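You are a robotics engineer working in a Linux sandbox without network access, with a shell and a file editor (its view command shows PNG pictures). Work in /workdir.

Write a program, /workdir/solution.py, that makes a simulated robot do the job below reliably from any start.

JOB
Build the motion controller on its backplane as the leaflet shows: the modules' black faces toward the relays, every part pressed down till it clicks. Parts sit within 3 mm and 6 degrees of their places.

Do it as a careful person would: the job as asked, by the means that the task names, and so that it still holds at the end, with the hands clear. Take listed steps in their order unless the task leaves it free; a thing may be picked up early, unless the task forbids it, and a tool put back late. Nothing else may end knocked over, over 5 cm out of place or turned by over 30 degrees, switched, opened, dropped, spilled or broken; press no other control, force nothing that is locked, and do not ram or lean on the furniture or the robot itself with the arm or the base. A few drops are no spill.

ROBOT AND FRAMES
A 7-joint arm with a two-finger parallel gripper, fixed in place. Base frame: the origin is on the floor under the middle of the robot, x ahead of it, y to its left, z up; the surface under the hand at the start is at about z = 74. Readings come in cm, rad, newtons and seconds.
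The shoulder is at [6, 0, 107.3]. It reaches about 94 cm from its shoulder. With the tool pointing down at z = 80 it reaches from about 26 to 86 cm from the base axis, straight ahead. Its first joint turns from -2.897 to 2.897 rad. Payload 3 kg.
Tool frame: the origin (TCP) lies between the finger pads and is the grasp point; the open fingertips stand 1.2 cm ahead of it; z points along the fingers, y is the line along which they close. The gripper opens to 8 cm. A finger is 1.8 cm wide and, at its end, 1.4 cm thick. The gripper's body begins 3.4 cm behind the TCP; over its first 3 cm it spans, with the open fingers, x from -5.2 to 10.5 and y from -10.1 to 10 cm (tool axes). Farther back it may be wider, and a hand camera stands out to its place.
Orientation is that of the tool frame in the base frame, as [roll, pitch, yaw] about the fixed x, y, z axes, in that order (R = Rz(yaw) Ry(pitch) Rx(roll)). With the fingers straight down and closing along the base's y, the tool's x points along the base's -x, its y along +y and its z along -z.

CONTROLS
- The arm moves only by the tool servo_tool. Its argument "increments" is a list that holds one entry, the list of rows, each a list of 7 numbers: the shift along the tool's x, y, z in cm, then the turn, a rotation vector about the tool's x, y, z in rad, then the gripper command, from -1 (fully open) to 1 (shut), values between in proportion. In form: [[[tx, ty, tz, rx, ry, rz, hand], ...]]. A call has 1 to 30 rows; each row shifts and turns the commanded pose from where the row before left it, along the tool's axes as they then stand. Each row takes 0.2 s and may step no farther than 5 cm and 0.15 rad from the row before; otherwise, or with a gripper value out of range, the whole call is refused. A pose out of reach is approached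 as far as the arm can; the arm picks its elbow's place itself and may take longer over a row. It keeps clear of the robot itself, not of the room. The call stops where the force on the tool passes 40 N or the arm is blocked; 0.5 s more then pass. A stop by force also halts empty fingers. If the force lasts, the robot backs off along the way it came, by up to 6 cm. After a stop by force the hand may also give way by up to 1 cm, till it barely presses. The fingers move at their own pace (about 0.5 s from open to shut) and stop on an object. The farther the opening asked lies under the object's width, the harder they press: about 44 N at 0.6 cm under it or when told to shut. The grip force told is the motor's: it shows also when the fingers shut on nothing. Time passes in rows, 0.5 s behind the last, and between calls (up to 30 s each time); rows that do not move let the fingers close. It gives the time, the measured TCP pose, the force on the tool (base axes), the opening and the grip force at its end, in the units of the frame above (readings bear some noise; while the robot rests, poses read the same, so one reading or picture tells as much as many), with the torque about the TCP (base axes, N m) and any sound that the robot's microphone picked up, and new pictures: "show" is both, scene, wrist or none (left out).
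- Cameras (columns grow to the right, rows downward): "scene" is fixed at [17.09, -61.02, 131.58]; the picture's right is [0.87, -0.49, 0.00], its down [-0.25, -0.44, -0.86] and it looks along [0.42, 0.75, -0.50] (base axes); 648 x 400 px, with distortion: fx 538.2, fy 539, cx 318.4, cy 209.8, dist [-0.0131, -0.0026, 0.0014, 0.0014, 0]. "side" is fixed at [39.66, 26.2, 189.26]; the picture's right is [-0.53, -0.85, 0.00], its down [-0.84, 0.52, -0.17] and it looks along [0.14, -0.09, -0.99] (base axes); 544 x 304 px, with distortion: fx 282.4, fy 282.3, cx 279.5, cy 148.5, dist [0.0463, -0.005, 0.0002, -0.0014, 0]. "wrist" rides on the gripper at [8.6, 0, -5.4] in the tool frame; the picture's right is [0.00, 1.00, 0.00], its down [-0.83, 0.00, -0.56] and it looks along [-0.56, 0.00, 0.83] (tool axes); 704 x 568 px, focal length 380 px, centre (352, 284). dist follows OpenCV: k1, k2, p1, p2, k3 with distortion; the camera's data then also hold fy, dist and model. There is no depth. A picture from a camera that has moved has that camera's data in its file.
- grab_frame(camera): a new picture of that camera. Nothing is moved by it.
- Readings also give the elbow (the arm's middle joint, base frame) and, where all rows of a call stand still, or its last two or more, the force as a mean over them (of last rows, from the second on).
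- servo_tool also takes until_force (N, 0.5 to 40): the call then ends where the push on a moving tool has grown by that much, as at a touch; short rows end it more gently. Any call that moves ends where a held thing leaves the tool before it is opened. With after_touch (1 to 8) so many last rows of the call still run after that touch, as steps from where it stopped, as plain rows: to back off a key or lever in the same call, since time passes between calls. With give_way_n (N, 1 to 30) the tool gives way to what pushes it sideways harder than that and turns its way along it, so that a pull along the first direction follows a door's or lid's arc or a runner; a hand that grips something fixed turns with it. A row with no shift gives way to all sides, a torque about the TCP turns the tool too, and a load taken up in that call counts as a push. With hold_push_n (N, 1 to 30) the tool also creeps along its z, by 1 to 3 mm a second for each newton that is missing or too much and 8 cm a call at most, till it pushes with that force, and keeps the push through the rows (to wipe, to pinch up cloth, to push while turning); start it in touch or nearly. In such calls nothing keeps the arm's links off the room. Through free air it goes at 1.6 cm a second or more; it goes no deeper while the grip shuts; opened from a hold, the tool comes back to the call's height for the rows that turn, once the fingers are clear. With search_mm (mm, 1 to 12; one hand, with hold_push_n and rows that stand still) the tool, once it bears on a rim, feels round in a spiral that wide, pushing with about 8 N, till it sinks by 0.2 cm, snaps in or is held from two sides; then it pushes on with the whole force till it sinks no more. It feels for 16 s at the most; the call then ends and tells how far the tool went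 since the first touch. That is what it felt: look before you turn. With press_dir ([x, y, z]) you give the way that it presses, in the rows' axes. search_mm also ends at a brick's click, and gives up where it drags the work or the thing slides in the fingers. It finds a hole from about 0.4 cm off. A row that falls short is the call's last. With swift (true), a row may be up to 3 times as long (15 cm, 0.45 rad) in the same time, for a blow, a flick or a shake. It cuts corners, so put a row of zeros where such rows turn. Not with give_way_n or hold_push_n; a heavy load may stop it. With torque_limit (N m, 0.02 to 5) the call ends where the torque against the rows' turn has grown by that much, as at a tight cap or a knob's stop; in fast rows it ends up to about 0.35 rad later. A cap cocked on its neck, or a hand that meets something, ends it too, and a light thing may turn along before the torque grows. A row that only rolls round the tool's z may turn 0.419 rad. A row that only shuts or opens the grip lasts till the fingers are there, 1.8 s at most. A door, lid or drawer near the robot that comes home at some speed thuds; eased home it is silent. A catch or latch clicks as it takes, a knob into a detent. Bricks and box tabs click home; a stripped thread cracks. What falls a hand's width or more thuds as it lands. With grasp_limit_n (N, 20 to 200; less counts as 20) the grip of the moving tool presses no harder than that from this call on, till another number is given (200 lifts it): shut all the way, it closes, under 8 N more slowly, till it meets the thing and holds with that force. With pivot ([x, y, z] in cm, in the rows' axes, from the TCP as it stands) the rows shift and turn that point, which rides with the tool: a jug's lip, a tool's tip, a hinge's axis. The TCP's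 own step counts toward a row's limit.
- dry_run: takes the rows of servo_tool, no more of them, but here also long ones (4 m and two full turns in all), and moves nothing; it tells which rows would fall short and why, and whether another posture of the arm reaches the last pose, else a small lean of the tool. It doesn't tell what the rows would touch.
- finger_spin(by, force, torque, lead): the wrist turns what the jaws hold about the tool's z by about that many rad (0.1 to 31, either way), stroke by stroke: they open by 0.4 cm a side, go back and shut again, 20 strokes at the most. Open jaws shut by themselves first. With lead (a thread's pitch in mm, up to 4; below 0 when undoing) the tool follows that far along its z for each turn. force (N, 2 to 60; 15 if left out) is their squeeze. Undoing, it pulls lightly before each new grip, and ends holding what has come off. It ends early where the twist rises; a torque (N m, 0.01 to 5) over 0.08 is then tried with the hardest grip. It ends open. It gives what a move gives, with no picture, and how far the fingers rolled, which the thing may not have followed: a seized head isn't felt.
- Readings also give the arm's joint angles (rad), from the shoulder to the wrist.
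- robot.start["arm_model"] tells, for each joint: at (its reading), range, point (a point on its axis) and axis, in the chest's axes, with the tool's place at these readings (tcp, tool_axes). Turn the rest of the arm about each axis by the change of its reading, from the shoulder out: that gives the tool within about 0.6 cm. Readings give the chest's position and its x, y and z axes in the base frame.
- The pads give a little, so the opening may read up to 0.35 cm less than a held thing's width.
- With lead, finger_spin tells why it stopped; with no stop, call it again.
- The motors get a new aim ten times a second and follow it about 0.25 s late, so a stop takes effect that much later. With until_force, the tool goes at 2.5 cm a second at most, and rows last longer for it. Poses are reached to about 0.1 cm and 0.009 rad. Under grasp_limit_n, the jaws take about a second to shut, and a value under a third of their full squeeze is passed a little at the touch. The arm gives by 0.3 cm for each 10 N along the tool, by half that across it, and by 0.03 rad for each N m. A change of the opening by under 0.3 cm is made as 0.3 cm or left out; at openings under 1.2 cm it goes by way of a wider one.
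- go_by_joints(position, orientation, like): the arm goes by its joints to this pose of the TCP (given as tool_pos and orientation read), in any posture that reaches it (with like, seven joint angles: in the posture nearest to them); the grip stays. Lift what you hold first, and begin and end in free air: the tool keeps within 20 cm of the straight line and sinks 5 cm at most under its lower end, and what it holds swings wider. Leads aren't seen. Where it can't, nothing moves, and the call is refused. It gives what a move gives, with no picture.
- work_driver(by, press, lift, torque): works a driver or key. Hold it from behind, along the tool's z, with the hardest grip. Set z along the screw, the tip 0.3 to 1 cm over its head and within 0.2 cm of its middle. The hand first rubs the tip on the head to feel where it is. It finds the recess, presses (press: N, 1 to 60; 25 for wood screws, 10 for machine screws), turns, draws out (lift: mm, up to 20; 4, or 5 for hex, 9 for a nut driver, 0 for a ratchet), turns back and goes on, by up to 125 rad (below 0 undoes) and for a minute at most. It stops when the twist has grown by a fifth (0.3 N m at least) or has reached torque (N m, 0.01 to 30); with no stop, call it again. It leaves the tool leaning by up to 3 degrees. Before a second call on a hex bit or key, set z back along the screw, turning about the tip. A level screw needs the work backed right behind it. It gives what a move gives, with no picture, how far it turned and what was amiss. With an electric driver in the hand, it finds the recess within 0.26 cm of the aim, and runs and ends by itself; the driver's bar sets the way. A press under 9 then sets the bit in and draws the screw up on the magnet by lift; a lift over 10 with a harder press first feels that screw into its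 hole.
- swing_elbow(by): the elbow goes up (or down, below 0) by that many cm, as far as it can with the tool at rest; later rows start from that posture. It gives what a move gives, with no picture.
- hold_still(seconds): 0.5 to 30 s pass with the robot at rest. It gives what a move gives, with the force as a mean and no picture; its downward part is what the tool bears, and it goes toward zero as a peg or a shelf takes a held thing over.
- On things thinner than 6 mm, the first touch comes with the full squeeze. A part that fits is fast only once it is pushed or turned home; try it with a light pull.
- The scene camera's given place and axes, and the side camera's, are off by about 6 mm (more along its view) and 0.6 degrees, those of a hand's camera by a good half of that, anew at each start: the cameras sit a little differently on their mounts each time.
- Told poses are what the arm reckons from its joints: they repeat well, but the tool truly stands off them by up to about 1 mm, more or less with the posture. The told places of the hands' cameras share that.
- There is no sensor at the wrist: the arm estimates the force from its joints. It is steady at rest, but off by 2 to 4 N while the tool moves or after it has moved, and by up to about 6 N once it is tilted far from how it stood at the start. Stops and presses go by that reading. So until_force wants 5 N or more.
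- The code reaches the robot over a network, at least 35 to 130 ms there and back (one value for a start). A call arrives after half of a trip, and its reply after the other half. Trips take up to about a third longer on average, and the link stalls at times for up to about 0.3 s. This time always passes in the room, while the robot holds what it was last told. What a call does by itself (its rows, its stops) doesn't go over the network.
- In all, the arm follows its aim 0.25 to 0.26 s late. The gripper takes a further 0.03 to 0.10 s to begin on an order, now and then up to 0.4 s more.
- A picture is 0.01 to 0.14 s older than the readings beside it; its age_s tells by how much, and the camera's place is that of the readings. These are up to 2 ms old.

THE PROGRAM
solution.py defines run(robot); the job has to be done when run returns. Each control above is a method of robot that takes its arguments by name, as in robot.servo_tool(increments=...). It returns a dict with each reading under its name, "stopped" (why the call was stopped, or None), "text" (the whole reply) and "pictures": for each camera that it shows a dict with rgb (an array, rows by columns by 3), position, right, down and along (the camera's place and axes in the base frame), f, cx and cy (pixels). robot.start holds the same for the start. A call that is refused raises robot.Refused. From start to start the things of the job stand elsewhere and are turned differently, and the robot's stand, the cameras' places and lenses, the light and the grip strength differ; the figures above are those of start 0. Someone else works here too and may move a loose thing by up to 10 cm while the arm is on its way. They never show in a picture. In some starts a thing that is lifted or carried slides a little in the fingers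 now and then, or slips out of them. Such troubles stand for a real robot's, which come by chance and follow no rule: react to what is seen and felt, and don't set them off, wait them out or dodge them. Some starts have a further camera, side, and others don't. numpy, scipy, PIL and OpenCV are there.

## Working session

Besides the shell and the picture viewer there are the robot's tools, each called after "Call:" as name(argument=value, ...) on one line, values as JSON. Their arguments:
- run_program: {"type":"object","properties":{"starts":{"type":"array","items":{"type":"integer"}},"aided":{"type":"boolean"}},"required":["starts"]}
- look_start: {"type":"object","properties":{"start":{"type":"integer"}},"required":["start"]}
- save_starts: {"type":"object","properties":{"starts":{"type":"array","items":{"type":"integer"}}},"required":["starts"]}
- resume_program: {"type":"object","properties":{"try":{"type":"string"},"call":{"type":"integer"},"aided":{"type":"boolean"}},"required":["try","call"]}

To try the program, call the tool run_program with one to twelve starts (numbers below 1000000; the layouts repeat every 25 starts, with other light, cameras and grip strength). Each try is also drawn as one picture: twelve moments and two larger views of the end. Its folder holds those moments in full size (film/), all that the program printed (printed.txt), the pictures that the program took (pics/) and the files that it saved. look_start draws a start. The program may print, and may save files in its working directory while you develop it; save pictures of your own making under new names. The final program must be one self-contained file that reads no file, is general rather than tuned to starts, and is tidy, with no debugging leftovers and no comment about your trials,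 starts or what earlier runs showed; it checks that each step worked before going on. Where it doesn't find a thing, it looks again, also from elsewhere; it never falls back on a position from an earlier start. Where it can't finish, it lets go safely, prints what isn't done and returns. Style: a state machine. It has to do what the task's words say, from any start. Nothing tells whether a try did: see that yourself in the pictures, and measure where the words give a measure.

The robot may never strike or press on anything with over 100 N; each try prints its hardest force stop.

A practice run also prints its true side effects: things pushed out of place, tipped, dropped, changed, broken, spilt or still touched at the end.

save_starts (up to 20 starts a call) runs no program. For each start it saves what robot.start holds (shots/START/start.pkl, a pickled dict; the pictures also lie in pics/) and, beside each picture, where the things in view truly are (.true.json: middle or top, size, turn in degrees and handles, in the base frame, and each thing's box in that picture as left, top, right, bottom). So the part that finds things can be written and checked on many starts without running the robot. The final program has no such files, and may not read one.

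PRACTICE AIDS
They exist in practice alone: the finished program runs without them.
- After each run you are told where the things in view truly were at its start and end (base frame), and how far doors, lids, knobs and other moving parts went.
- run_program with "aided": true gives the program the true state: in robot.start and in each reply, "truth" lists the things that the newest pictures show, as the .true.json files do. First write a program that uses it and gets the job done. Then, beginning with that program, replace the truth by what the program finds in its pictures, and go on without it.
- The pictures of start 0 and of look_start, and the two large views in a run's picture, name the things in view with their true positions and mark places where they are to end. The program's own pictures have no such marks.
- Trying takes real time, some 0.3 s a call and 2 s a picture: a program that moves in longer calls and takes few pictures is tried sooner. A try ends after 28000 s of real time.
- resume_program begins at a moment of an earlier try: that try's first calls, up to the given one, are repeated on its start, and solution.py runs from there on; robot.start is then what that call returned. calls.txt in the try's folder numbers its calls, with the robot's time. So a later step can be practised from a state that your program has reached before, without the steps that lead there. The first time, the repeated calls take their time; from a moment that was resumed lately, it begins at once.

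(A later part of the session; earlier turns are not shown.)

```bash
cd /workdir; cat src/a_model.py src/b_arm.py
```

```text
"""Builds the motion controller on its backplane, in the order of the leaflet.

The parts lie on their sides.  Each one is found with the hand camera, moved to a free
spot if it cannot be taken where it lies, picked up with a leaning hand and stood upright,
taken again from above, and pressed into its seat till it clicks.  A state machine chooses
every step from what was last seen and felt.

Lengths are in cm, angles in rad; a pose is a 4 x 4 matrix.
"""
import contextlib
import enum
import functools
import itertools
import math

import cv2
import numpy as np
from scipy import ndimage
from scipy.spatial.transform import Rotation

# ---------------------------------------------------------------------------- geometry

X, Y, Z = np.eye(3)
AXES = np.array([X, Y, Z, -X, -Y, -Z])
DEG = math.pi / 180
CORNERS = np.array(list(itertools.product((-1.0, 1.0), repeat=3)))


def pose(rot=None, at=(0, 0, 0)):
    out = np.eye(4)
    if rot is not None:
        out[:3, :3] = rot
    out[:3, 3] = at
    return out


def spin(vector):
    return cv2.Rodrigues(np.asarray(vector, float))[0]


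def spin_of(rot):
    return Rotation.from_matrix(rot).as_rotvec()


def turned(axis, angle):
    return pose(spin(axis * angle))


def shifted(vector):
    return pose(at=vector)


def inverse(frame):
    return np.linalg.inv(frame)


def moved(frame, points):
    return np.asarray(points, float) @ frame[:3, :3].T + frame[:3, 3]


def wrap(angle, middle=0.0):
    return (angle - middle + math.pi) % (2 * math.pi) - math.pi + middle


def apart(a, b):
    """Distance and angle between two poses."""
    return (float(np.linalg.norm(a[:3, 3] - b[:3, 3])),
            float(np.linalg.norm(spin_of(a[:3, :3].T @ b[:3, :3]))))


def downward(yaw, tilt=0.0):
    """A tool that points down; a positive tilt raises its camera side."""
    return spin(Z * yaw) @ np.diag([-1.0, 1.0, -1.0]) @ spin(Y * tilt)


class Boxes:
    """A set of oriented boxes."""

    def __init__(self, middle=(), half=(), rot=None):
        self.middle = np.array(middle, float).reshape(-1, 3)
        self.half = np.array(half, float).reshape(-1, 3)
        self.rot = np.tile(np.eye(3), (len(self.half), 1, 1)) if rot is None else np.array(rot)

    @staticmethod
    def spanning(*spans):
        """Boxes along the axes, each given as (x0, x1, y0, y1, z0, z1)."""
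        spans = np.array(spans, float).reshape(-1, 3, 2)
        return Boxes(spans.mean(2), np.abs(spans[..., 1] - spans[..., 0]) / 2)

    def __add__(self, other):
        return Boxes(np.vstack([self.middle, other.middle]), np.vstack([self.half, other.half]),
                     np.vstack([self.rot, other.rot]))

    def __len__(self):
        return len(self.half)

    def __getitem__(self, which):
        return Boxes(self.middle[which], self.half[which], self.rot[which].reshape(-1, 3, 3))

    def at(self, frame):
        return Boxes(moved(frame, self.middle), self.half, frame[:3, :3] @ self.rot)

    def grown(self, by):
        return Boxes(self.middle, self.half + by, self.rot)

    def corners(self):
        return self.middle[:, None] + (CORNERS * self.half[:, None]) @ self.rot.transpose(0, 2, 1)

    def local(self, points):
        """Points in the frame of each box: [box, point, 3]."""
        return (points[None] - self.middle[:, None]) @ self.rot

    def distances(self, points):
        """Distance of each point from each box: [box, point]."""
        outside = np.maximum(np.abs(self.local(points)) - self.half[:, None], 0)
        return np.sqrt((outside * outside).sum(2))

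    def hide(self, points, eye):
        """Which points lie behind a box, as seen from the eye."""
        if not len(self):
            return np.zeros(len(points), bool)
        start = self.local(points)
        way = self.local(eye[None]) - start + 1e-9
        a, b = (-self.half[:, None] - start) / way, (self.half[:, None] - start) / way
        enter, leave = np.minimum(a, b).max(2), np.maximum(a, b).min(2)
        return ((leave > np.maximum(enter, 0)) & (enter < 1)).any(0)


def block(x, y, z0, z1, at=(0.0, 0.0)):
    """The span of a box, x wide and y deep, that stands on z0."""
    return (at[0] - x / 2, at[0] + x / 2, at[1] - y / 2, at[1] + y / 2, z0, z1)


class Edges:
    """Points along straight edges, with the direction of the edge at each."""

    def __init__(self, lines, spacing):
        points, ways = [], []
        for a, b in np.array(lines, float):
            length = np.linalg.norm(b - a)
            count = int(np.clip(length / spacing, 2, 24))
            end = min(0.15 / length, 0.3)
            points.append(a + np.linspace(end, 1 - end, count)[:, None] * (b - a))
            ways.append(np.tile((b - a) / length, (count, 1)))
        self.points, self.ways = np.vstack(points), np.vstack(ways)


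def outline(x, y, z, at=(0.0, 0.0)):
    ring = [(at[0] + i * x / 2, at[1] + j * y / 2, z) for i, j in ((-1, -1), (1, -1), (1, 1), (-1, 1))]
    return list(zip(ring, ring[1:] + ring[:1]))


def box_lines(boxes):
    return [(c[i], c[i ^ bit]) for c in boxes.corners() for i in range(8) for bit in (1, 2, 4)
            if not i & bit]


def patch(xs, ys, zs):
    return np.stack(np.meshgrid(xs, ys, zs, indexing="ij"), -1).reshape(-1, 3).astype(float)


# ---------------------------------------------------------------------------- the kit

# What a pixel is labelled as; the last three are further looks that a surface may have.
TABLE, BLACK, GREY, WHITE, BLUE, RED, YELLOW, GREEN, ORANGE, PURPLE, UNSEEN, METAL, GLARE, SHEEN = range(14)


class Shape:
    """A kind of part, standing upright on its origin as it does on the backplane.

    pieces: (span, colour), stacked along z; the last one is the body, which is gripped.
    marks:  (dark points, plain points beside them, face normal, least contrast) that tell its sides apart.
    plug:   how deep it enters its seat.
    across: the axis along which the fingers close when they put it in.
    inlays: (span, colour) of what is set into its top.
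    """

    def __init__(self, name, pieces, plug, across, marks=(), inlays=(), keyed=False):
        self.name, self.plug, self.across, self.marks, self.keyed = name, plug, across, marks, keyed
        self.looks = [(Boxes.spanning(span), colour) for span, colour in (*pieces, *inlays)]
        self.boxes = Boxes.spanning(*[span for span, _ in pieces])
        self.colours = [colour for _, colour in pieces]
        self.colour = self.colours[-1]
        self.corners = self.boxes.corners()
        self.size = np.ptp(self.corners.reshape(-1, 3), axis=0)
        self.middle = Z * self.size[2] / 2
        self.body_middle, self.body_size = self.boxes.middle[-1], 2 * self.boxes.half[-1]
        self.hull = Boxes(self.middle, self.size / 2)
        self.edges = Edges(box_lines(self.boxes), max(self.size) / 14)

    def gripped(self, across):
        """The middle and the size of the box that the pads meet when they close along an axis."""
        if abs(across[2]) < 0.5:
            return self.body_middle, self.body_size
        foot = self.corners[self.corners[:, 0, 2] < 0.01].reshape(-1, 3)
        return self.middle, np.array([*np.ptp(foot, axis=0)[:2], self.size[2]])

    def resting(self, up, yaw, xy, floor):
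        """The pose in which its axis `up` points up and its middle is over xy."""
        rot = spin(Z * yaw) @ (spin(np.cross(up, Z) * math.pi / 2) if abs(up[2]) < 0.5
                               else np.diag([1.0, up[2], up[2]]))
        height = floor + np.abs(up) @ self.size / 2
        return pose(rot, np.array([xy[0], xy[1], height]) - rot @ self.middle)


def module(name, width, colour):
    vents, across = np.array([3.4, 3.8, 4.2, 4.6]), np.linspace(-1.2, 1.2, 7)
    along = np.linspace(-0.7, 0.7, 5)
    marks = [(patch(s * width / 2, across, vents), patch(s * width / 2, across, vents - 0.2), s * X, 0.0)
             for s in (-1, 1)]
    marks.append((patch(along, -2.7, [2.5, 5.2]), patch(along, -2.7, [1.6, 1.9]), -Y, 0.1))
    marks.append((patch(along, -2.18, 6.7), patch(along, 2.18, 6.7), Z, 0.15))
    inlays = [(block(width - 0.3, 0.6, 6.6, 6.71, (0, -2.18)), GLARE), (block(1.25, 3.0, 6.6, 6.71), UNSEEN)]
    return Shape(name + " module", [(block(width, 5.4, 0, 6.7), colour)], 1.3, 1, marks, inlays, keyed=True)


def terminal_block(name, colour):
    holes = np.arange(-1.25, 1.3, 0.5)
    marks = [(patch(s * 0.7, holes, [1.82, 1.96]), patch(s * 0.7, holes, [1.3, 1.45]), s * X, 0.0)
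             for s in (-1, 1)]
    return Shape(name + " terminal block", [(block(1.0, 2.8, 0, 0.9), colour),
                                            (block(1.4, 3.4, 0.9, 2.7), colour)], 0.9, 1, marks)


MEMORY = Shape("memory block", [(block(1.2, 1.7, 0, 0.95), METAL),
                                (block(1.42, 1.92, 0.95, 2.76), BLACK)], 0.9, 1)
RELAY = Shape("relay", [(block(1.7, 0.12, 0, 0.7, (0, -0.74)), UNSEEN),
                        (block(1.7, 0.12, 0, 0.7, (0, 0.74)), UNSEEN),
                        (block(2.2, 2.8, 0.7, 1.1), BLACK),
                        (block(2.12, 2.72, 1.1, 4.1), ORANGE)], 0.7, 0)
FUSE = Shape("fuse carrier", [(block(1.0, 2.2, 0, 1.2), BLACK),
                              (block(1.4, 2.6, 1.2, 3.1), PURPLE)], 1.2, 0)

# The backplane's frame: origin on the table under its middle, x along the row of bays,
# y from the relays toward the modules.  A module's black face is its -y face.
BAYS = [("supply", "blue", BLUE, 3.8, -9.8), ("processor", None, GREY, 4.4, -4.7),
        ("input", "white", WHITE, 2.4, -0.3), ("output", "red", RED, 2.4, 3.1),
        ("safety", "yellow", YELLOW, 2.4, 6.5), ("axis", "green", GREEN, 3.0, 10.2)]
RELAY_X, FUSE_X = (-10.0, -5.4, -0.8), (5.2, 9.8)
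BAY_Y, SOCKET_Y = 3.2, -4.8
PLATE_TOP, RAIL_TOP, BAY_FLOOR, BAY_RIM, RELAY_RIM, FUSE_RIM = 0.3, 0.7, 0.8, 2.1, 1.6, 2.0
MODULE_TOP = BAY_FLOOR + 6.7


def leaflet_steps():
    """The seats in the leaflet's order, each as (shape, pose on the backplane)."""
    rims = [(module(name, width, colour), x, BAY_Y, BAY_RIM) for name, _, colour, width, x in BAYS]
    rims += [(terminal_block(word, colour) if word else MEMORY, x, BAY_Y, MODULE_TOP)
             for _, word, colour, _, x in BAYS]
    rims += [(RELAY, x, SOCKET_Y, RELAY_RIM) for x in RELAY_X]
    rims += [(FUSE, x, SOCKET_Y, FUSE_RIM) for x in FUSE_X]
    return [(shape, shifted([x, y, rim - shape.plug])) for shape, x, y, rim in rims]


PLATE_BOXES = Boxes.spanning(block(28.9, 16.5, 0, PLATE_TOP + 0.2),
                             block(26.2, 7.2, 0, BAY_RIM, (0, BAY_Y)),
                             block(26.2, 4.2, 0, FUSE_RIM, (0, SOCKET_Y)))
PLATE_RELIEF = Boxes.spanning(
    block(26.1, 7.1, 0, RAIL_TOP - 0.1, (0, BAY_Y)), block(26.1, 4.1, 0, RAIL_TOP - 0.1, (0, SOCKET_Y)),
    *[block(0.5, 6.4, 0, BAY_RIM, (x + s * (width / 2 + 0.27), BAY_Y))
      for *_, width, x in BAYS for s in (-1, 1)],
    *[block(25.3, 0.5, 0, BAY_RIM, (-0.3, BAY_Y + s * 2.97)) for s in (-1, 1)],
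    *[block(2.9, 2.9, 0, RELAY_RIM - 0.1, (x, SOCKET_Y)) for x in RELAY_X],
    *[block(1.95, 2.95, 0, FUSE_RIM - 0.1, (x, SOCKET_Y)) for x in FUSE_X])
PLATE_SHEET = Boxes.spanning(block(28.9, 16.5, 0, PLATE_TOP - 0.1),
                             *[block(0.8, 0.8, 0, 0.65, (i * 13.55, j * 7.35)) for i in (-1, 1) for j in (-1, 1)])
PLATE_LOOKS = ([(PLATE_SHEET, WHITE), (PLATE_RELIEF, GLARE)]
               + [(Boxes.spanning(block(width - 1.1, 3.5, 0, BAY_FLOOR, (x, BAY_Y))), YELLOW) for *_, width, x in BAYS]
               + [(Boxes.spanning(block(width + 0.2, 1.0, 0, PLATE_TOP, (x, -1.19))), colour)
                  for _, _, colour, width, x in BAYS])
PLATE_EDGES = Edges(
    outline(28.9, 16.5, PLATE_TOP - 0.04)
    + outline(26.2, 4.2, RAIL_TOP - 0.02, (0, SOCKET_Y))
    + [line for *_, width, x in BAYS for line in outline(width - 1.16, 3.44, BAY_FLOOR - 0.01, (x, 3.21))]
    + [line for *_, width, x in BAYS for line in outline(width + 0.18, 0.98, PLATE_TOP, (x, -1.19))]
    + [line for x in FUSE_X for line in outline(2.04, 3.04, FUSE_RIM, (x, SOCKET_Y + 0.01))], 0.45)
TABLE_SPAN = (-70.0, 70.0, -42.0, 52.0)
TABLE_SLAB = Boxes.spanning((*TABLE_SPAN, -1, 0))
LEAFLET_WIDTH, LEAFLET_HEIGHT, LEAFLET_LEAN = 42.3, 30.2, 30 * DEG
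LEAFLET_SHEET = Boxes.spanning(block(LEAFLET_WIDTH, 0.3, 0, LEAFLET_HEIGHT, (0, 0.15))).at(
    turned(X, -LEAFLET_LEAN))
LEAFLET_BOXES = LEAFLET_SHEET + Boxes.spanning(block(LEAFLET_WIDTH, 18.0, 0, 0.4, (0, 9.0)),
                                               block(LEAFLET_WIDTH, 10.0, 0, 13.0, (0, 13.0)))


# ---------------------------------------------------------------------------- the hand

FINGER_TIP, FULLY_OPEN, RELEASE_PLAY = 1.2, 8.0, 0.9
HAND_BODY = Boxes.spanning(
    (-2.2, 2.2, -10.1, 10.1, -5.0, -3.4), (-2.7, 2.7, -10.2, 10.2, -8.0, -4.8),
    (-3.2, 3.2, -10.2, 10.2, -11.0, -8.0), (-4.4, 4.4, -9.0, 10.3, -15.0, -10.8),
    (-5.25, -2.7, -1.6, 1.6, -8.2, -4.45), (2.8, 9.0, -0.6, 0.6, -10.0, -7.0)
) + Boxes([(9.3, 0, -6.6)], [(1.25, 1.4, 1.15)], [spin(Y * -0.597)])


def finger_boxes(opening):
    y = opening / 2
    return Boxes.spanning(*[span for s in (-1, 1) for span in (
        (-0.9, 0.9, s * y, s * (y + 1.4), -0.8, FINGER_TIP),
        (-1.0, 1.0, s * (y + 0.7), s * (y + 2.0), -1.7, -0.8),
        (-1.05, 1.05, s * (y + 1.0), s * (y + 2.6), -3.4, -1.7))])


def hand_boxes(opening):
    return HAND_BODY + finger_boxes(opening)


def gaps(boxes, frames, obstacles, enough=4.0):
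    """For each frame, the least gap between the boxes carried there and the obstacles."""
    out = np.full(len(frames), enough)
    if not len(obstacles) or not len(frames):
        return out
    middle = (frames[:, :3, :3] @ boxes.middle.T).transpose(0, 2, 1) + frames[:, None, :3, 3]
    reach = np.tile(np.linalg.norm(boxes.half, axis=1), len(frames))
    other, index = np.nonzero(obstacles.distances(middle.reshape(-1, 3)) < reach + enough)
    frame, own = np.divmod(index, len(boxes))
    back = obstacles.rot[other].transpose(0, 2, 1)
    rot = back @ frames[frame, :3, :3] @ boxes.rot[own]
    way = (back @ (middle[frame, own] - obstacles.middle[other])[..., None])[..., 0]
    a, b, size = obstacles.half[other], boxes.half[own], np.abs(rot)
    gap = np.maximum((np.abs(way) - a - (size @ b[..., None])[..., 0]).max(1),
                     (np.abs((way[:, None] @ rot)[:, 0]) - b - (a[:, None] @ size)[:, 0]).max(1))
    for i, j in itertools.product(range(3), repeat=2):
        k, l, m, n = (i + 1) % 3, (i + 2) % 3, (j + 1) % 3, (j + 2) % 3
        span = (np.abs(way[:, l] * rot[:, k, j] - way[:, k] * rot[:, l, j])
                - a[:, k] * size[:, l, j] - a[:, l] * size[:, k, j]
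                - b[:, m] * size[:, i, n] - b[:, n] * size[:, i, m])
        length = np.hypot(rot[:, k, j], rot[:, l, j])
        gap = np.maximum(gap, np.where(length > 0.05, span / np.maximum(length, 0.05), -np.inf))
    np.minimum.at(out, frame, gap)
    return out


def lowest(boxes, frames):
    """For each frame, the height of the lowest corner of the boxes carried there."""
    return (frames[..., 2, :3] @ boxes.corners().reshape(-1, 3).T).min(-1) + frames[..., 2, 3]


# ---------------------------------------------------------------------------- the arm

WRIST_BEND, ANY_BEND = 0.15, -math.pi
ARM_GIVE = 0.03  # cm for each newton


def tool_pose(reading):
    return pose(Rotation.from_euler("xyz", reading["orientation"]).as_matrix(), reading["tool_pos"])


class Kinematics:
    """Predicts the arm's posture, with the elbow up, for poses of the tool.

    As a rule the wrist is kept bent and not swung far: through the straight posture it may flip over.
    """

    STRETCHED, STRAIGHT, WRIST_SWING = 0.47, 0.12, 1.9
    HAND_LENGTH, WRIST_OFFSET, LONGEST = 21.0, 8.8, 71.7
    LINK_RADII = np.array([5.5, 6.0, 5.0, 5.2, 5.0, 6.0, 6.0, 6.5])

    def __init__(self, start):
        model = start["arm_model"]
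        chest = pose(np.array(start["chest axes"]).T, start["chest position"])
        self.at = np.array(model["at"])
        self.low, self.high = np.array(model["range"]).T
        self.points = moved(chest, model["point"])
        axes = np.array(model["axis"]) @ chest[:3, :3].T
        self.axes = axes / np.linalg.norm(axes, axis=1)[:, None]
        self.tool = tool_pose(start)
        self.shoulder = self.points[0]
        self.roll_middle = (self.low[6] + self.high[6]) / 2

    def forward(self, joints):
        """Tool poses, and a point on each joint's axis with that axis."""
        frame = np.tile(np.eye(4), (len(joints), 1, 1))
        points, axes = [], []
        for point, axis, angle in zip(self.points, self.axes, (joints - self.at).T):
            points.append(frame[:, :3, :3] @ point + frame[:, :3, 3])
            axes.append(frame[:, :3, :3] @ axis)
            cross = np.cross(np.eye(3), axis)
            step = np.tile(np.eye(4), (len(joints), 1, 1))
            step[:, :3, :3] += (np.sin(angle)[:, None, None] * cross
                                + (1 - np.cos(angle))[:, None, None] * (cross @ cross))
            step[:, :3, 3] = point - step[:, :3, :3] @ point
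            frame = frame @ step
        return frame @ self.tool, np.stack(points, 1), np.stack(axes, 1)

    def solve(self, frames, bend=WRIST_BEND):
        """Joint angles for each frame, and how far they stay from their limits (< 0: no way)."""
        way = frames[:, :3, 3] - self.HAND_LENGTH * frames[:, :3, 2] - self.shoulder
        bearing = np.arctan2(way[:, 1], way[:, 0])
        joints = np.tile([0.0, 0.6, 0.0, 1.9, 0.0, 0.7, 0.0], (len(frames), 1))
        joints[:, 0] = bearing
        joints[:, 6] = bearing - np.arctan2(-frames[:, 1, 0] - frames[:, 0, 1],
                                            frames[:, 1, 1] - frames[:, 0, 0])
        free = [0, 1, 3, 4, 5, 6]
        for _ in range(24):
            tool, points, axes = self.forward(joints)
            error = np.hstack([frames[:, :3, 3] - tool[:, :3, 3],
                               20 * spin_of(frames[:, :3, :3] @ tool[:, :3, :3].transpose(0, 2, 1))])
            slope = np.concatenate([np.cross(axes, tool[:, None, :3, 3] - points), 20 * axes], 2)[:, free]
            step = np.linalg.solve(slope @ slope.transpose(0, 2, 1) + 0.3 * np.eye(6),
                                   slope @ error[..., None])[..., 0]
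            joints[:, free] += step / np.maximum(np.abs(step).max(1, keepdims=True) / 0.4, 1)
            joints[:, 3] = np.maximum(joints[:, 3], self.STRETCHED + 0.04)
            if np.abs(step).max() < 1e-3:
                break
        flipped = np.abs(wrap(joints[:, 4])) > self.WRIST_SWING
        joints[flipped, 4:] = joints[flipped, 4:] * [1, -1, 1] + [math.pi, 0, math.pi]
        straight = np.abs(joints[:, 5]) < self.STRAIGHT
        joints[:, 4], joints[:, 6] = (wrap(joints[:, 4]) * ~straight,
                                      wrap(joints[:, 6] + joints[:, 4] * straight, self.roll_middle))
        room = np.minimum(joints - self.low, self.high - joints).min(1)
        room = np.min([room, joints[:, 3] - self.STRETCHED + 0.15, joints[:, 5] - bend,
                       self.WRIST_SWING - np.abs(joints[:, 4])], axis=0)
        return joints, np.where(np.linalg.norm(error, axis=1) < np.where(straight, 1.0, 0.1), room, -1.0)

    def in_reach(self, frames):
        """A quick test of whether the arm is long enough for these poses."""
        way = frames[:, :3, 3] - self.HAND_LENGTH * frames[:, :3, 2] - self.shoulder
        along = (way * frames[:, :3, 2]).sum(1)
        beside = np.linalg.norm(way - along[:, None] * frames[:, :3, 2], axis=1)
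        return np.hypot(along, beside - self.WRIST_OFFSET) < self.LONGEST

    def elbow_drift(self, joints, tool):
        """How far the elbow is from its highest place."""
        elbows = self.forward(np.array([joints, self.solve(tool[None])[0][0]]))[1][:, 3]
        return np.linalg.norm(elbows[0] - elbows[1])

    def link_gaps(self, joints, obstacles, floor):
        """The least gap between the wrist and forearm, taken as balls, and their surroundings."""
        tool, points, axes = self.forward(joints)
        elbow, wrist, side = points[:, 3], points[:, 4], axes[:, 5]
        balls = [wrist, wrist + 7.5 * side]
        balls += [tool[:, :3, 3] - back * tool[:, :3, 2] for back in (16, 21, 25)]
        balls += [wrist + share * (elbow - wrist) + out * side
                  for share, out in ((0.2, 7), (0.4, 4), (0.6, 0))]
        balls = np.stack(balls, 1)
        near = obstacles.distances(balls.reshape(-1, 3)).min(0).reshape(balls.shape[:2])
        return (np.minimum(near, balls[..., 2] - floor) - self.LINK_RADII).min(1)

    def to_polar(self, frame, roll):
        """A tool pose as (radius, bearing, height, lean x, lean y, twist) about the first joint.

        Of the twists that differ by whole turns, it gives the one that goes with that roll of
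        the last joint, so that a straight line in these numbers keeps off the joint's stops.
        """
        way = frame[:3, 3] - self.shoulder
        bearing = math.atan2(way[1], way[0])
        rot = spin(Z * -bearing) @ frame[:3, :3]
        axis = np.cross(-Z, rot[:, 2])
        lean = axis / max(np.linalg.norm(axis), 1e-9) * math.acos(np.clip(-rot[2, 2], -1, 1))
        flat = spin(-lean) @ rot
        twist = wrap(math.atan2(-flat[0, 1], flat[1, 1]), -roll)
        return np.array([math.hypot(way[0], way[1]), bearing, frame[2, 3], lean[0], lean[1], twist])

    def from_polar(self, polar):
        radius, bearing, height, lean_x, lean_y, twist = polar
        around = spin(Z * bearing)
        return pose(around @ spin([lean_x, lean_y, 0]) @ downward(twist),
                    [*(self.shoulder + radius * around[:, 0])[:2], height])

    def polar_way(self, corners):
        """Tool poses along straight lines between polar corners, with a pause at each corner."""
        way = [corners[0]] * 2
        for start, end in zip(corners, corners[1:]):
            count = math.ceil(np.linalg.norm((end - start) * [1, max(start[0], end[0]), 1, 22, 22, 22]) / 3)
            way += [*np.linspace(start, end, count + 1)[1:], end] if count else []
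        return np.array([self.from_polar(polar) for polar in way])


def between(a, b, step, turn):
    """Poses on the straight way from a to b, without a."""
    distance, angle = apart(a, b)
    count = max(1, math.ceil(max(distance / step, angle / turn)))
    rotation = spin_of(a[:3, :3].T @ b[:3, :3])
    return [pose(a[:3, :3] @ spin(rotation * s), a[:3, 3] + s * (b[:3, 3] - a[:3, 3]))
            for s in np.arange(1, count + 1) / count]


class Arm:
    """Sends poses to the robot and keeps its last reading."""

    MOST_ROWS = 30

    def __init__(self, robot):
        self.robot, self.reading = robot, robot.start
        self.grip = -1.0
        self.clicks = 0

    @property
    def pose(self):
        return tool_pose(self.reading)

    @property
    def joints(self):
        return np.array(self.reading["joint angles"])

    @property
    def width(self):
        return self.reading["width"]

    @property
    def push(self):
        """The force with which the tool bears down."""
        return self.reading["wrist_force"][2]

    def note(self, reading):
        self.reading = reading
        heard = str(reading.get("heard", ""))
        self.clicks += "snap" in heard or "click" in heard
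        return not reading["stopped"]

    def send(self, rows, **options):
        """Runs the rows; False if the robot stopped them."""
        rows = [[float(value) for value in row] + [self.grip] for row in rows]
        return self.note(self.robot.servo_tool(increments=[rows], show="none", **options))

    def follow(self, way, step=4.0, **options):
        """Moves through the poses; False if the robot stopped on the way or fell short."""
        dense = [self.pose]
        for goal in way:
            dense += between(dense[-1], goal, step, 0.14)
        for first in range(1, len(dense), self.MOST_ROWS - 1):
            chunk = [self.pose, *between(self.pose, dense[first], 4.9, 0.148),
                     *dense[first + 1:first + self.MOST_ROWS - 1]]
            steps = [inverse(a) @ b for a, b in zip(chunk, chunk[1:])][:self.MOST_ROWS]
            if not self.send([[*s[:3, 3], *spin_of(s[:3, :3])] for s in steps], **options):
                return False
            distance, angle = apart(self.pose, chunk[-1])
            if distance > 1.5 or angle > 0.1:
                return False
        return True

    def creep(self, goal, force, step=0.5):
        """Moves slowly to the goal; False if something pushed back before."""
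        return self.follow([goal], step, until_force=force)

    def settle_at(self, goal):
        """Takes out what is left of the error after a move."""
        for _ in range(2):
            distance, angle = apart(self.pose, goal)
            if distance < 0.04 and angle < 0.008:
                break
            self.follow([goal], 0.5)

    def want_opening(self, opening):
        self.grip = float(np.clip(1 - 2 * opening / FULLY_OPEN, -1, 1))

    def open_to(self, opening):
        self.want_opening(opening)
        self.send([np.zeros(6)])

    def shut(self):
        self.open_to(0.0)

    def press_down(self, force, **options):
        self.send([np.zeros(6)] * 5, hold_push_n=force, press_dir=(-self.pose[2, :3]).tolist(), **options)

    def change_posture(self, control, **arguments):
        """Calls a control that the robot may refuse; then the arm stays as it is."""
        with contextlib.suppress(self.robot.Refused):
            self.note(control(**arguments))
```

```bash
cd /workdir; cat src/d_plan.py
```

```text
# ---------------------------------------------------------------------------- what is where

class Part:
    """One part of the kit and what is known of it.

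    sure:   how it rests was seen from several sides, or the hand has put it so.
    stray:  it rests in some odd way, or close against something.
    range:  from how far it was last measured.
    votes:  how much speaks for each of its half turns.
    missed: the tool poses from which it could not be taken.
    """

    def __init__(self, shape):
        self.shape, self.seated, self.sure, self.stray = shape, False, False, False
        self.pose = self.last_place = None
        self.range, self.votes = math.inf, np.zeros(4)
        self.missed = []

    @property
    def middle(self):
        return moved(self.pose, self.shape.middle)

    @property
    def hull(self):
        return self.shape.hull.at(self.pose)

    @property
    def up(self):
        """The axis of its own that points up."""
        axis = np.abs(self.pose[2, :3]).argmax()
        return np.eye(3)[axis] * np.sign(self.pose[2, axis])

    def lose(self):
        self.last_place, self.pose, self.sure, self.stray = self.middle, None, False, False
        self.range, self.votes = math.inf, np.zeros(4)

    def put_at(self, frame, stray=False):
        self.pose, self.sure, self.stray = frame, True, stray
        self.range, self.votes = math.inf, np.array([0.25, 0, 0, 0])

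    def settle(self, floor):
        """Lays the pose flat on the table, if that is how it rests."""
        level = pose(spin(np.cross(self.pose[:3, :3] @ self.up, Z)) @ self.pose[:3, :3], self.middle)
        level[2, 3] = floor + np.abs(self.up) @ self.shape.size / 2
        if abs(level[2, 3] - self.middle[2]) < 0.2 and apart(level, self.pose)[1] < 0.12:
            self.put_at(level @ shifted(-self.shape.middle))

    def rests_like(self, sighting):
        return sighting.shape is self.shape and any(apart(turn, self.pose)[1] < 0.5
                                                    for turn in half_turns(self.shape, sighting.pose))

    def fitted(self, view, frame, around=Boxes()):
        """The pose slid over the table onto the edges in a view, and the share of them that was found."""
        middle = moved(frame, self.shape.middle)
        scale = view.focal[0] / np.linalg.norm(middle - view.eye)
        return fit_pose(self.shape.edges, self.shape.boxes.grown(-0.02), [view], frame, shifted(middle),
                        [0.3, 0.3, 0, 0, 0, 0.15], [2 + scale * cm for cm in (0.25, 0.15, 0.06, 0.02)], around)

    def refine(self, view, frame, around):
        """Takes the pose from a view: by its edges, and by its marks which way round it is."""
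        shape, middle = self.shape, moved(frame, self.shape.middle)
        self.range = float(np.linalg.norm(middle - view.eye))
        turns = half_turns(shape, self.fitted(view, frame, around)[0])
        if self.pose is not None:
            angles = [apart(turn, self.pose)[1] for turn in turns]
            self.votes = 0.6 * self.votes[np.arange(4) ^ np.argmin(angles)] * (min(angles) < 0.5)
        agreements = Window(view, shape, middle, view.cover(around)).compare(turns)[0]
        self.votes += (agreements - agreements.max()) * 30 / self.range
        self.votes += [mark_contrast(view, shape, turn, around) for turn in turns]
        best = (self.votes + [0.02, 0, 0, 0]).argmax()
        self.pose, self.votes = self.fitted(view, turns[best], around)[0], self.votes[np.arange(4) ^ best]


class Bench:
    """The table with the backplane, the leaflet and the parts."""

    CELL = 2.0

    def __init__(self, floor):
        self.plate, self.leaflet = shifted(Z * floor), None
        self.steps = leaflet_steps()
        self.parts = [Part(shape) for shape, _ in self.steps]
        self.built, self.held = 0, None
        self.cells = patch(np.arange(*TABLE_SPAN[:2], self.CELL), np.arange(*TABLE_SPAN[2:], self.CELL), 0)
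        self.bare = np.zeros(len(self.cells), bool)

    @property
    def floor(self):
        return self.plate[2, 3]

    @property
    def loose(self):
        return [p for p in self.parts if not p.seated and p is not self.held and p.pose is not None]

    @property
    def missing(self):
        return [p for p in self.parts if p.pose is None]

    def seat(self, step):
        return self.plate @ self.steps[step][1]

    def assembly(self, built=None):
        """The backplane with so many parts on it."""
        return sum((self.steps[step][0].hull.at(self.seat(step))
                    for step in range(self.built if built is None else built)), PLATE_BOXES.at(self.plate))

    def fixtures(self, built=None):
        if self.leaflet is None:
            return Boxes.spanning(block(400, 400, self.floor, self.floor + LEAFLET_HEIGHT * math.cos(LEAFLET_LEAN)))
        return self.assembly(built) + LEAFLET_BOXES.at(self.leaflet).grown(0.8)

    def obstacles(self, but=None, built=None):
        return sum((p.hull for p in self.loose if p is not but), self.fixtures(built))

    def scenery(self, but=None):
        """All that is known, in detail: boxes, each set with its look.  Grey tops count as light."""
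        looks = [(boxes.at(self.plate), look) for boxes, look in [(TABLE_SLAB, TABLE), *PLATE_LOOKS]]
        looks += [(boxes.at(part.pose), WHITE if look == GREY else look)
                  for part in self.parts if part.seated and part is not but for boxes, look in part.shape.looks]
        looks += [(part.hull.grown(0.15), UNSEEN) for part in self.loose if part is not but]
        return looks + [(LEAFLET_BOXES.at(self.leaflet).grown(0.3), UNSEEN)]

    def solids(self, but=None):
        return sum((boxes for boxes, _ in self.scenery(but)), Boxes())

    def doubts(self, part, views):
        """Whether the views show that a part is not where it is thought to be."""
        solids = self.solids(part)
        frame, share = fit_freely(part.shape, part.pose, views, solids)
        off = np.linalg.norm(moved(frame, part.shape.middle) - part.middle)
        return colour_share(views, part.shape, part.pose, solids) < 0.45 or (share > 0.6 and off > 0.6)

    def grid(self, cell):
        """Points over the backplane and the table round it: [x, y, z, 3]."""
        axes = np.arange(-36, 36, cell), np.arange(-26, 30, cell), np.arange(0.5, 13, cell)
        return moved(self.plate, np.stack(np.meshgrid(*axes, indexing="ij"), -1))

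    def spots(self):
        """Places that lie well inside the table's top."""
        rows = len(np.arange(*TABLE_SPAN[:2], self.CELL))
        top = (self.bare | (self.assembly(0).distances(moved(self.plate, self.cells)).min(0) < 3)).reshape(rows, -1)
        top = cv2.morphologyEx(np.pad(top, 8).astype(np.uint8), cv2.MORPH_CLOSE, np.ones((7, 7)))
        return moved(self.plate, self.cells[cv2.erode(top, np.ones((9, 9)))[8:-8, 8:-8].ravel() > 0])

    def observe(self, view):
        """Brings the loose parts up to date with a view; returns those that it shows."""
        cells = moved(self.plate, self.cells)
        self.bare |= (view.labels_at(view.project(cells)) == TABLE) & (np.linalg.norm(cells - view.eye, axis=1) < 65)
        fixed = self.assembly() + LEAFLET_BOXES.at(self.leaflet).grown(0.2)
        masked = view.cover(sum((p.hull for p in self.loose if p.stray), fixed).grown(0.15))
        shapes = list(dict.fromkeys(p.shape for p in self.parts if not p.seated))
        sightings, shown = find_parts(view, shapes, self.plate, masked), []
        for part in self.loose:
            distance = np.linalg.norm(part.middle - view.eye)
            if part.stray or distance > 60 or not view.inside(view.project(part.middle)):
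                continue
            frame, agreement, sight = climb(Window(view, part.shape, part.middle, masked), part.pose, (0.08,))
            here = min(sightings, key=lambda s: np.linalg.norm(s.middle - part.middle), default=None)
            if here and np.linalg.norm(here.middle - part.middle) < max(part.shape.size) / 2:
                alike = part.rests_like(here)
                open_to_change = distance < 1.15 * part.range and (alike or not part.sure)
                if here.agreement > agreement + (0.05 if open_to_change else 0.3):
                    if not alike:
                        part.lose()
                        continue
                    frame, agreement, part.range = here.pose, here.agreement, math.inf
                sightings.remove(here)
            if sight > 0.5 and agreement < 0.1:
                part.lose()
            elif sight > 0.5 and (agreement > 0.5 or (distance < 25 and part.fitted(view, frame)[1] > 0.7)):
                shown.append(part)
                if distance < 20 or (distance < 1.15 * part.range and sight > 0.8):
                    part.refine(view, frame, self.in_front(view, part, frame))
        for sighting in sorted(sightings, key=lambda s: -s.agreement):
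            part = self.owner(sighting, shown)
            if part:
                part.votes, part.sure = np.zeros(4), False
                part.refine(view, sighting.pose, self.in_front(view, part, sighting.pose))
                shown.append(part)
        return shown

    def in_front(self, view, part, frame):
        """The things that may hide some of a part."""
        around = self.obstacles(part)
        middle = moved(frame, part.shape.middle)
        nearer = around.distances(view.eye[None])[:, 0] < np.linalg.norm(middle - view.eye)
        nearer &= around.distances(middle[None])[:, 0] > 0.3
        return around[nearer]

    def owner(self, sighting, shown):
        """The part that a new sighting belongs to: a missing one, or one that has been moved."""
        missing = [p for p in self.missing if p.shape is sighting.shape]
        if missing:
            return missing[0]
        others = [p for p in self.loose if p.shape is sighting.shape and p not in shown and not p.stray
                  and sighting.agreement > 0.7 and np.linalg.norm(p.middle - sighting.middle) < 14]
        return min(others, key=lambda p: np.linalg.norm(p.middle - sighting.middle), default=None)


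# ---------------------------------------------------------------------------- ways to hold a part

PAD = patch(np.linspace(-0.8, 0.8, 7), 0, np.linspace(-0.6, 1.1, 7))
HOVER = 5.0


class Hold:
    """A grip on a part: the tool's pose in the part's frame.

    up:   the part's axis that points up when it is set down again.
    ease: how much less the hand leans then, which keeps it off the table.
    skew: the turn by which the jaws are off square as they close; they set the part square.
    seat: the part's pose on the backplane, if the grip is for putting it in.
    """

    def __init__(self, tool, width, merit, up, ease=0.0, skew=np.zeros(3), seat=None):
        self.tool, self.width, self.merit, self.up = tool, width, merit, up
        self.ease, self.skew, self.seat = ease, skew, seat
        self.put = tool @ turned(Y, ease)

    def on(self, part):
        """Where the tool goes to take the part."""
        return skewed(part, self.skew) @ self.tool


def skewed(part, skew):
    return part.pose @ pose(spin(skew), part.shape.body_middle) @ shifted(-part.shape.body_middle)


def raised(frames, by):
    return shifted(Z * by) @ frames


def backed_off(tools, by):
    """Tool poses drawn back upward in the plane of the pads."""
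    away = Z - tools[..., 2:3, 1] * tools[..., :3, 1]
    tools = tools.copy()
    tools[..., :3, 3] += by * away / np.linalg.norm(away, axis=-1, keepdims=True)
    return tools


def pad_share(shape, tools):
    """For each tool pose in the part's frame, how much of a pad lies on the part's body."""
    points = PAD @ tools[:, :3, :3].transpose(0, 2, 1) + tools[:, None, :3, 3]
    middle, size = shape.gripped(tools[0, :3, 1])
    return (np.abs(points - middle) < size / 2).all(2).mean(1)


def firm_holds(shape, tools):
    """Of tool poses in the part's frame, those that grip it well, with their merits."""
    depth = ((shape.corners.reshape(-1, 3) - tools[:, None, :3, 3]) * tools[:, None, :3, 2]).sum(2).min(1)
    share = pad_share(shape, tools)
    lever = np.linalg.norm(tools[:, :3, :3] @ PAD.mean(0) + tools[:, :3, 3] - shape.gripped(tools[0, :3, 1])[0], axis=1)
    good = (depth > -2.9) & (share > 0.15)
    return tools[good], (np.sqrt(share) - 0.06 * lever)[good]


def clear_of_table(tools, width):
    return np.minimum(lowest(finger_boxes(width), tools) - 0.22, lowest(HAND_BODY, tools) - 0.4)


def hold_options(shape, up, across, tilt):
    """Tool poses in the part's frame on a grid over the body, with their merits."""
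    rest = shape.resting(up, 0.0, (0, 0), 0.0)
    middle, size = shape.gripped(across)
    closing, body = rest[:3, :3] @ across, moved(rest, middle)
    rot = downward(math.atan2(-closing[0], closing[1]), tilt)
    along = np.cross(closing, Z)
    length, height = np.abs(np.array([along, Z]) @ rest[:3, :3]) @ size / 2 + 1
    grid = patch(np.arange(-length, length, 0.1 + length / 20), 0, np.arange(-height, height, 0.07))
    tools = np.tile(pose(rot), (len(grid), 1, 1))
    tools[:, :3, 3] = body + grid[:, :1] * along + grid[:, 2:] * Z
    width = np.abs(across) @ size
    tools = inverse(rest) @ tools[clear_of_table(tools, width) > 0]
    return *firm_holds(shape, tools), width


def closing_axes(shape, up):
    return [sign * axis for axis in (X, Y, Z) for sign in (1, -1)
            if not axis @ up and (axis[2] == 0 or len(shape.boxes) == 1 or shape.size[0] < 2)]


@functools.cache
def turning_holds(shape, up):
    """Grips that turn a part by a quarter turn toward upright."""
    up, holds = np.array(up), []
    for across, tilt in itertools.product(closing_axes(shape, up), np.arange(43, 56, 2) * DEG):
        new_up = np.cross(across, up)
        if new_up[2] <= up[2] or (up[2] == 0 and new_up[2] == 0):
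            continue
        tools, merits, width = hold_options(shape, up, across, tilt)
        rest = shape.resting(new_up, 0.0, (0, 0), 0.0)
        options = []
        for ease in np.array([0, 2, 4]) * DEG:
            clear = clear_of_table(rest @ tools @ turned(Y, ease), width)
            score = np.where(clear > 0, merits - 1.5 * ease + 0.3 * np.minimum(clear, 0.5), -1)
            if len(score) and score.max() > 0:
                options.append(Hold(tools[score.argmax()], width, score.max(), new_up, ease))
        holds += sorted(options, key=lambda hold: -hold.merit)[:1]
    return holds


@functools.cache
def shifting_holds(shape, up):
    """Grips that move a part as it lies: by its middle, or by an end or askew where it is far off."""
    up, holds = np.array(up), []
    for across, tilt in itertools.product(closing_axes(shape, up), np.array([-30, -15, 0, 15, 30, 40, 50]) * DEG):
        tools, merits, width = hold_options(shape, up, across, tilt)
        if not len(tools):
            continue
        forward = tools[:, :3, 3] @ np.cross(across, up) * np.sign(tilt)
        firm = merits > 0.6 * merits.max()
        for index in {merits.argmax(), np.where(firm, forward, -np.inf).argmax()}:
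< truncated lines 315-338 >
...rm_holds(shape, tools)
        up = AXES[(AXES @ ahead).argmin()]
        merits += np.minimum(clear_of_table(shape.resting(up, 0.0, (0, 0), 0.0) @ tools, width) + 0.3, 0)
        rolls = np.arange(-0.5, 0.51, 0.1)
        rolls = rolls[(rolls > min(slope, 0) - 0.33) & (rolls < max(slope, 0) + 0.33)]
        for roll, yaw in itertools.product(rolls, np.arange(-42, 43, 7) * DEG) if len(tools) else ():
            awkward = 1.2 * math.hypot(roll, yaw) + 0.6 * abs(roll - slope) + 0.2 * abs(tilt)
            yield tools, merits - awkward, width, up, (roll * level + yaw * sky).round(6)


def stray_holds(part, solids, in_reach):
    """Grips that reach a part between the things round it, the most promising first."""
    solids = solids[solids.distances(part.middle[None])[:, 0] < 18]
    for tools, merits, width, up, skew in sorted(stray_stances(part), key=lambda stance: -stance[1].max()):
        needed = np.abs(spin(skew) @ tools[0, :3, 1]) @ part.shape.size
        frames, hand = skewed(part, skew) @ tools, hand_boxes(needed + 1.0)
        gap = np.where(in_reach(frames) & (needed < FULLY_OPEN - 0.7), 0.5, 0.0)
        for boxes, by in ((hand, 0), (finger_boxes(width + 0.3), 0), (hand, 1.5), (hand, 3), (hand, HOVER)):
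            free = gap > 0.1
            if free.any():
                gap[free] = np.minimum(gap[free], gaps(boxes, backed_off(frames[free], by), solids, 0.5))
        if gap.max() > 0.1:
            score = np.where(gap > 0.1, merits + 0.6 * gap, -np.inf)
            yield Hold(tools[score.argmax()], width, score.max(), up, skew=skew)


def seating_holds(shape):
    """Grips from above on an upright part."""
    holds, width = [], shape.body_size[shape.across]
    for yaw, tilt, below in itertools.product((0, math.pi), np.array([0, -10, 10]) * DEG, np.arange(-0.3, 1.6, 0.15)):
        rot = downward(yaw + (1 - shape.across) * math.pi / 2, tilt)
        tool = pose(rot, Z * (shape.size[2] - below) - rot[:, 2] * [0.5, 0.5, 0])
        holds.append(Hold(tool, width, np.sqrt(pad_share(shape, tool[None])[0]) - 1.2 * abs(tilt) + 0.02 * below, Z))
    return holds


def in_place(frame, seat):
    distance, angle = apart(frame, seat)
    return distance < 0.45 and angle < 7 * DEG


class Move:
    """One grip on a part, and the pose to which it takes it."""

    def __init__(self, part, hold, opening):
        self.part, self.hold, self.opening = part, hold, opening
        self.width, self.target = hold.width, hold.seat

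    @property
    def grip_pose(self):
        return self.hold.on(self.part)


# ---------------------------------------------------------------------------- planning

class Planner:
    """Chooses grips, free spots, viewpoints and the ways between them."""

    MARGIN, LOAD_MARGIN, SAG = 1.5, 1.0, 1.0

    def __init__(self, arm, kinematics, bench):
        self.arm, self.kinematics, self.bench = arm, kinematics, bench

    def room(self, tools, obstacles, lifts=(0.0, HOVER), bend=WRIST_BEND):
        """How far the joints stay from their stops at these poses and above them (< 0: no way)."""
        room = np.full(len(tools), np.inf)
        for lift in lifts:
            joints, here = self.kinematics.solve(raised(tools, lift), bend)
            clear = self.kinematics.link_gaps(joints, obstacles, self.bench.floor) > 0.7
            room = np.minimum(room, np.where(clear, here, -1.0))
        return room

    def ranked(self, part, holds, obstacles, least=0.3, bend=WRIST_BEND):
        """The holds that can be had on a part where it is, as moves, the best first."""
        tools = np.array([hold.on(part) for hold in holds]).reshape(-1, 4, 4)
        room, moves = self.room(tools, obstacles, bend=bend) if holds else [], []
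        for hold, tool, spare in zip(holds, tools, room):
            misses = sum(distance < 2 and angle < 0.3 for distance, angle in (apart(tool, m) for m in part.missed))
            if spare < 0.08 or misses > 1:
                continue
            needed = np.abs(tool[:3, 1] @ part.pose[:3, :3]) @ part.shape.size
            for play in (2.4, 1.6, 1.0):
                opening = min(needed + play, FULLY_OPEN)
                gap = gaps(hand_boxes(opening), tool[None], obstacles, 1.5)[0]
                if opening > needed + 0.7 and gap > (0.8 if play > 1 else least):
                    merit = hold.merit + 0.15 * gap + 0.05 * play + 0.6 * min(spare, 0.4) - 0.4 * misses
                    moves.append((merit, Move(part, hold, opening)))
                    break
        return [move for _, move in sorted(moves, key=lambda item: -item[0])]

    def seat_holds(self, step):
        """The grips with which the part of a step can be put in, each with the seat's pose."""
        bench, shape = self.bench, self.bench.steps[step][0]
        obstacles, found = bench.fixtures(step), []
        for turn in (0,) if shape.keyed else (0, math.pi):
            seat, holds = bench.seat(step) @ turned(Z, turn), seating_holds(shape)
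            tools = seat @ np.array([hold.tool for hold in holds])
            gap = gaps(hand_boxes(holds[0].width + RELEASE_PLAY), tools, obstacles, 0.7)
            room = self.room(tools, obstacles)
            found += [Hold(hold.tool, hold.width, hold.merit + 0.8 * clear + 0.6 * min(spare, 0.4), Z, seat=seat)
                      for hold, clear, spare in zip(holds, gap, room) if clear > 0.25 and spare > 0.08]
        return sorted(found, key=lambda hold: -hold.merit)

    def onward_holds(self, shape, up, step):
        return self.seat_holds(step)[:12] if up[2] > 0.5 else turning_holds(shape, tuple(up))

    def spot(self, move, step, built=None):
        """A free resting pose for the move's part from which the work on it can go on."""
        bench, part, hold = self.bench, move.part, move.hold
        shape, obstacles = part.shape, bench.obstacles(part, built)
        places = bench.spots()
        places = places[obstacles.distances(places).min(0) > np.linalg.norm(shape.size) / 2 + 3]
        radii = np.linalg.norm((places - self.kinematics.shoulder)[:, :2], axis=1)
        cost = np.linalg.norm(places - part.middle, axis=1) + 3 * np.maximum(np.abs(radii - 54) - 10, 0)
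        cost += 40 * bench.assembly(0).grown(2).hide(places, part.middle * [1, 1, 0] + Z * bench.floor)
        rests = np.array([shape.resting(hold.up, yaw, (0, 0), bench.floor) for yaw in np.arange(0, 360, 20) * DEG])
        onward = sorted(self.onward_holds(shape, hold.up, step), key=lambda h: -h.merit)
        onward = list({tuple(np.round(h.tool[:3, 1])): h for h in onward[::-1]}.values())
        for batch in np.array_split(np.argsort(cost), max(len(cost) // 20, 1)):
            frames = np.repeat(rests[None], len(batch), 0)
            frames[..., :2, 3] += places[batch, None, :2]
            frames, merit = frames.reshape(-1, 4, 4), -np.repeat(cost[batch], len(rests)) / 60
            for choices in ([hold.put], [h.tool for h in onward]):
                best = np.full(len(frames), -np.inf)
                for tool in choices:
                    gap = gaps(hand_boxes(min(hold.width + 2.4, FULLY_OPEN)), frames @ tool, obstacles, 2.5)
                    free = np.nonzero((gap > 1.3) & (merit > -np.inf))[0]
                    if len(free):
                        room = self.room(frames[free] @ tool, obstacles)
                        best[free] = np.maximum(best[free], np.where(room > 0.2, np.minimum(room, 0.7) + 0.1 * gap[free], -np.inf))
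                merit = merit + best
            merit -= [0.1 * apart(frame @ hold.put, move.grip_pose)[1] for frame in frames]
            if len(merit) and merit.max() > -np.inf:
                return frames[merit.argmax()]
        return None

    def with_spot(self, moves, step, built=None):
        for move in moves[:4]:
            move.target = self.spot(move, step, built)
            if move.target is not None:
                return move
        return None

    def step_of(self, part):
        """The last step at which this part may be wanted."""
        return max(step for step, (shape, _) in enumerate(self.bench.steps) if shape is part.shape)

    def advance(self, part, step):
        """The move that seats a part, or turns it toward upright."""
        moves = self.ranked(part, self.onward_holds(part.shape, part.up, step), self.bench.obstacles(part))
        if moves and part.up[2] > 0.5:
            return moves[0]
        return self.with_spot(moves, step)

    def shift(self, part):
        """The move that takes a part, as it lies, to where it stays within easy reach."""
        moves = self.ranked(part, shifting_holds(part.shape, tuple(part.up)), self.bench.obstacles(part))
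        step = self.step_of(part)
        return self.with_spot(moves, step, step)

    def retrieve(self, part):
        """The move that presses a stray part home if it stands in its seat, or else puts it on the table."""
        bench, step = self.bench, self.step_of(part)
        if part.shape is bench.steps[bench.built][0]:
            holds = [hold for hold in self.seat_holds(bench.built) if in_place(part.pose, hold.seat)]
            if holds:
                part.pose = raised(holds[0].seat, max(part.pose[2, 3] - holds[0].seat[2, 3], 0))
                return next(iter(self.ranked(part, holds, bench.obstacles(part), 0.1)), None)
        solids = bench.solids(part).grown(0.08)
        holds = stray_holds(part, solids, self.kinematics.in_reach)
        while some := list(itertools.islice(holds, 200)):
            moves = self.ranked(part, some, solids, 0.1)
            if not moves or moves[0].hold.merit < 0.4:
                moves = self.ranked(part, some, solids, 0.1, ANY_BEND)
            if move := self.with_spot(moves, step, step):
                return move
        return None

    def unblock(self, part):
        """The move that takes a neighbour out of the way."""
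        moves = self.ranked(part, shifting_holds(part.shape, tuple(part.up)), self.bench.fixtures())
        for move in moves[:12]:
            for other in self.bench.loose:
                if other is not part and not other.stray and gaps(hand_boxes(move.opening), move.grip_pose[None], other.hull)[0] < 0.8:
                    shift = self.shift(other)
                    if shift:
                        return shift
        return None

    def endangered(self, part):
        """Whether the next part to be seated would bar every good grip on this one."""
        fixtures = self.bench.fixtures(min(self.bench.built + 1, self.step_of(part)))
        if self.bench.assembly(0).distances(part.middle[None]).min() > 14:
            return False
        holds = [hold for hold in shifting_holds(part.shape, tuple(part.up)) if not hold.skew.any()]
        return not self.ranked(part, holds, fixtures.grown(0.3))

    def next_move(self):
        bench = self.bench
        shape = bench.steps[bench.built][0]
        resting = [p for p in bench.loose if not p.stray]
        wanted = sorted((p for p in resting if p.shape is shape), key=lambda p: (-p.up[2], p.range))
        plans = [lambda p=p: self.retrieve(p) for p in bench.loose if p.stray]
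        plans += [lambda p=p: self.endangered(p) and self.shift(p) for p in resting if p.shape is not shape]
        plans += [lambda p=p: self.advance(p, bench.built) for p in wanted]
        plans += [lambda p=p: self.shift(p) for p in wanted]
        plans += [lambda p=p: self.unblock(p) for p in wanted]
        return next(filter(None, (plan() for plan in plans)), None)

    def viewpoints(self, target, mount, yaw, tilt, distance):
        """Tool poses from which the hand camera sees the target, the nearest to the wish first."""
        tools, costs = [], []
        for turn, lean, farther in itertools.product(np.arange(-150, 181, 30) * DEG, np.array([0, 15, -15, 30]) * DEG,
                                                     (0, 5, -5, 10, 16)):
            rot = downward(yaw + turn, tilt + lean)
            tools.append(pose(rot, target - rot @ moved(mount, (distance + farther) * np.array([0, -0.12, 1]))))
            costs.append(abs(turn) + 2 * abs(lean) + abs(farther) / 12)
        tools, obstacles = np.array(tools), self.bench.obstacles()
        hand, room = hand_boxes(FULLY_OPEN), self.room(tools, obstacles, [0.0])
        good = (gaps(hand, tools, obstacles) > 2.5) & (lowest(hand, tools) > self.bench.floor + 8.5) & (room > 0.15)
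        return tools[good][np.argsort((costs + 5 * np.maximum(0.45 - room, 0))[good])]

    def route(self, goal, opening, load):
        """Poses that lead the hand, and what it holds, to above the goal clear of everything.

        If the arm stands at one of its limits, it is the way that leaves that limit soonest.
        """
        kinematics, bench = self.kinematics, self.bench
        obstacles = bench.obstacles()
        opening = max(self.arm.width, opening)
        hand = hand_boxes(opening) + Boxes.spanning(block(1.8, opening, 0, FINGER_TIP))
        floor = bench.floor + (7.0 if bench.missing else 0.0)

        def clearance(frames):
            carried = [(hand, frames, 0.0)] + [(load, raised(frames, -sag), self.MARGIN - self.LOAD_MARGIN)
                                               for sag in (0.0, self.SAG) if len(load)]
            return np.min([np.minimum(gaps(boxes, at, obstacles), lowest(boxes, at) - floor) + bonus
                           for boxes, at, bonus in carried], axis=0)

        def freed(frame):
            column = np.array([raised(frame, lift) for lift in np.arange(0, 18, 0.5)])
            return column[np.minimum(clearance(column), self.MARGIN + 0.3).argmax()]

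        ends = np.array([freed(self.arm.pose), freed(goal)])
        needed = min(self.MARGIN, clearance(ends).min() - 0.1)
        joints = kinematics.solve(ends)[0]
        bend = WRIST_BEND if joints[:, 5].min() > WRIST_BEND + 0.03 else ANY_BEND
        a, b = kinematics.to_polar(ends[0], self.arm.joints[6]), kinematics.to_polar(ends[1], joints[1, 6])
        options, slanted = [[a, b]], []
        for lift, radius in sorted(itertools.product((0, 2, 4, 7, 11, 16, 22, 30), (99, 62, 50, 40)),
                                   key=lambda o: o[0] + (o[1] < 99) * (75 - o[1]) / 2):
            high = [np.array([*end[:2], max(a[2], b[2]) + lift, *end[3:]]) for end in (a, b)]
            drawn_in = [np.array([min(end[0], radius), *end[1:]]) for end in high]
            options.append([a, high[0], *drawn_in, high[1], b])
            slanted.append([a, *drawn_in, b])
        ways_out = []
        for corners in options + slanted:
            way = kinematics.polar_way(corners)
            if clearance(way).min() >= needed:
                free = self.room(way, obstacles, [0.0], bend) > 0.02
                if free.all():
                    return way
                if free[free.argmax():].all():
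                    ways_out.append((free.argmax(), way))
        return min(ways_out, key=lambda option: option[0], default=(0, None))[1]
```

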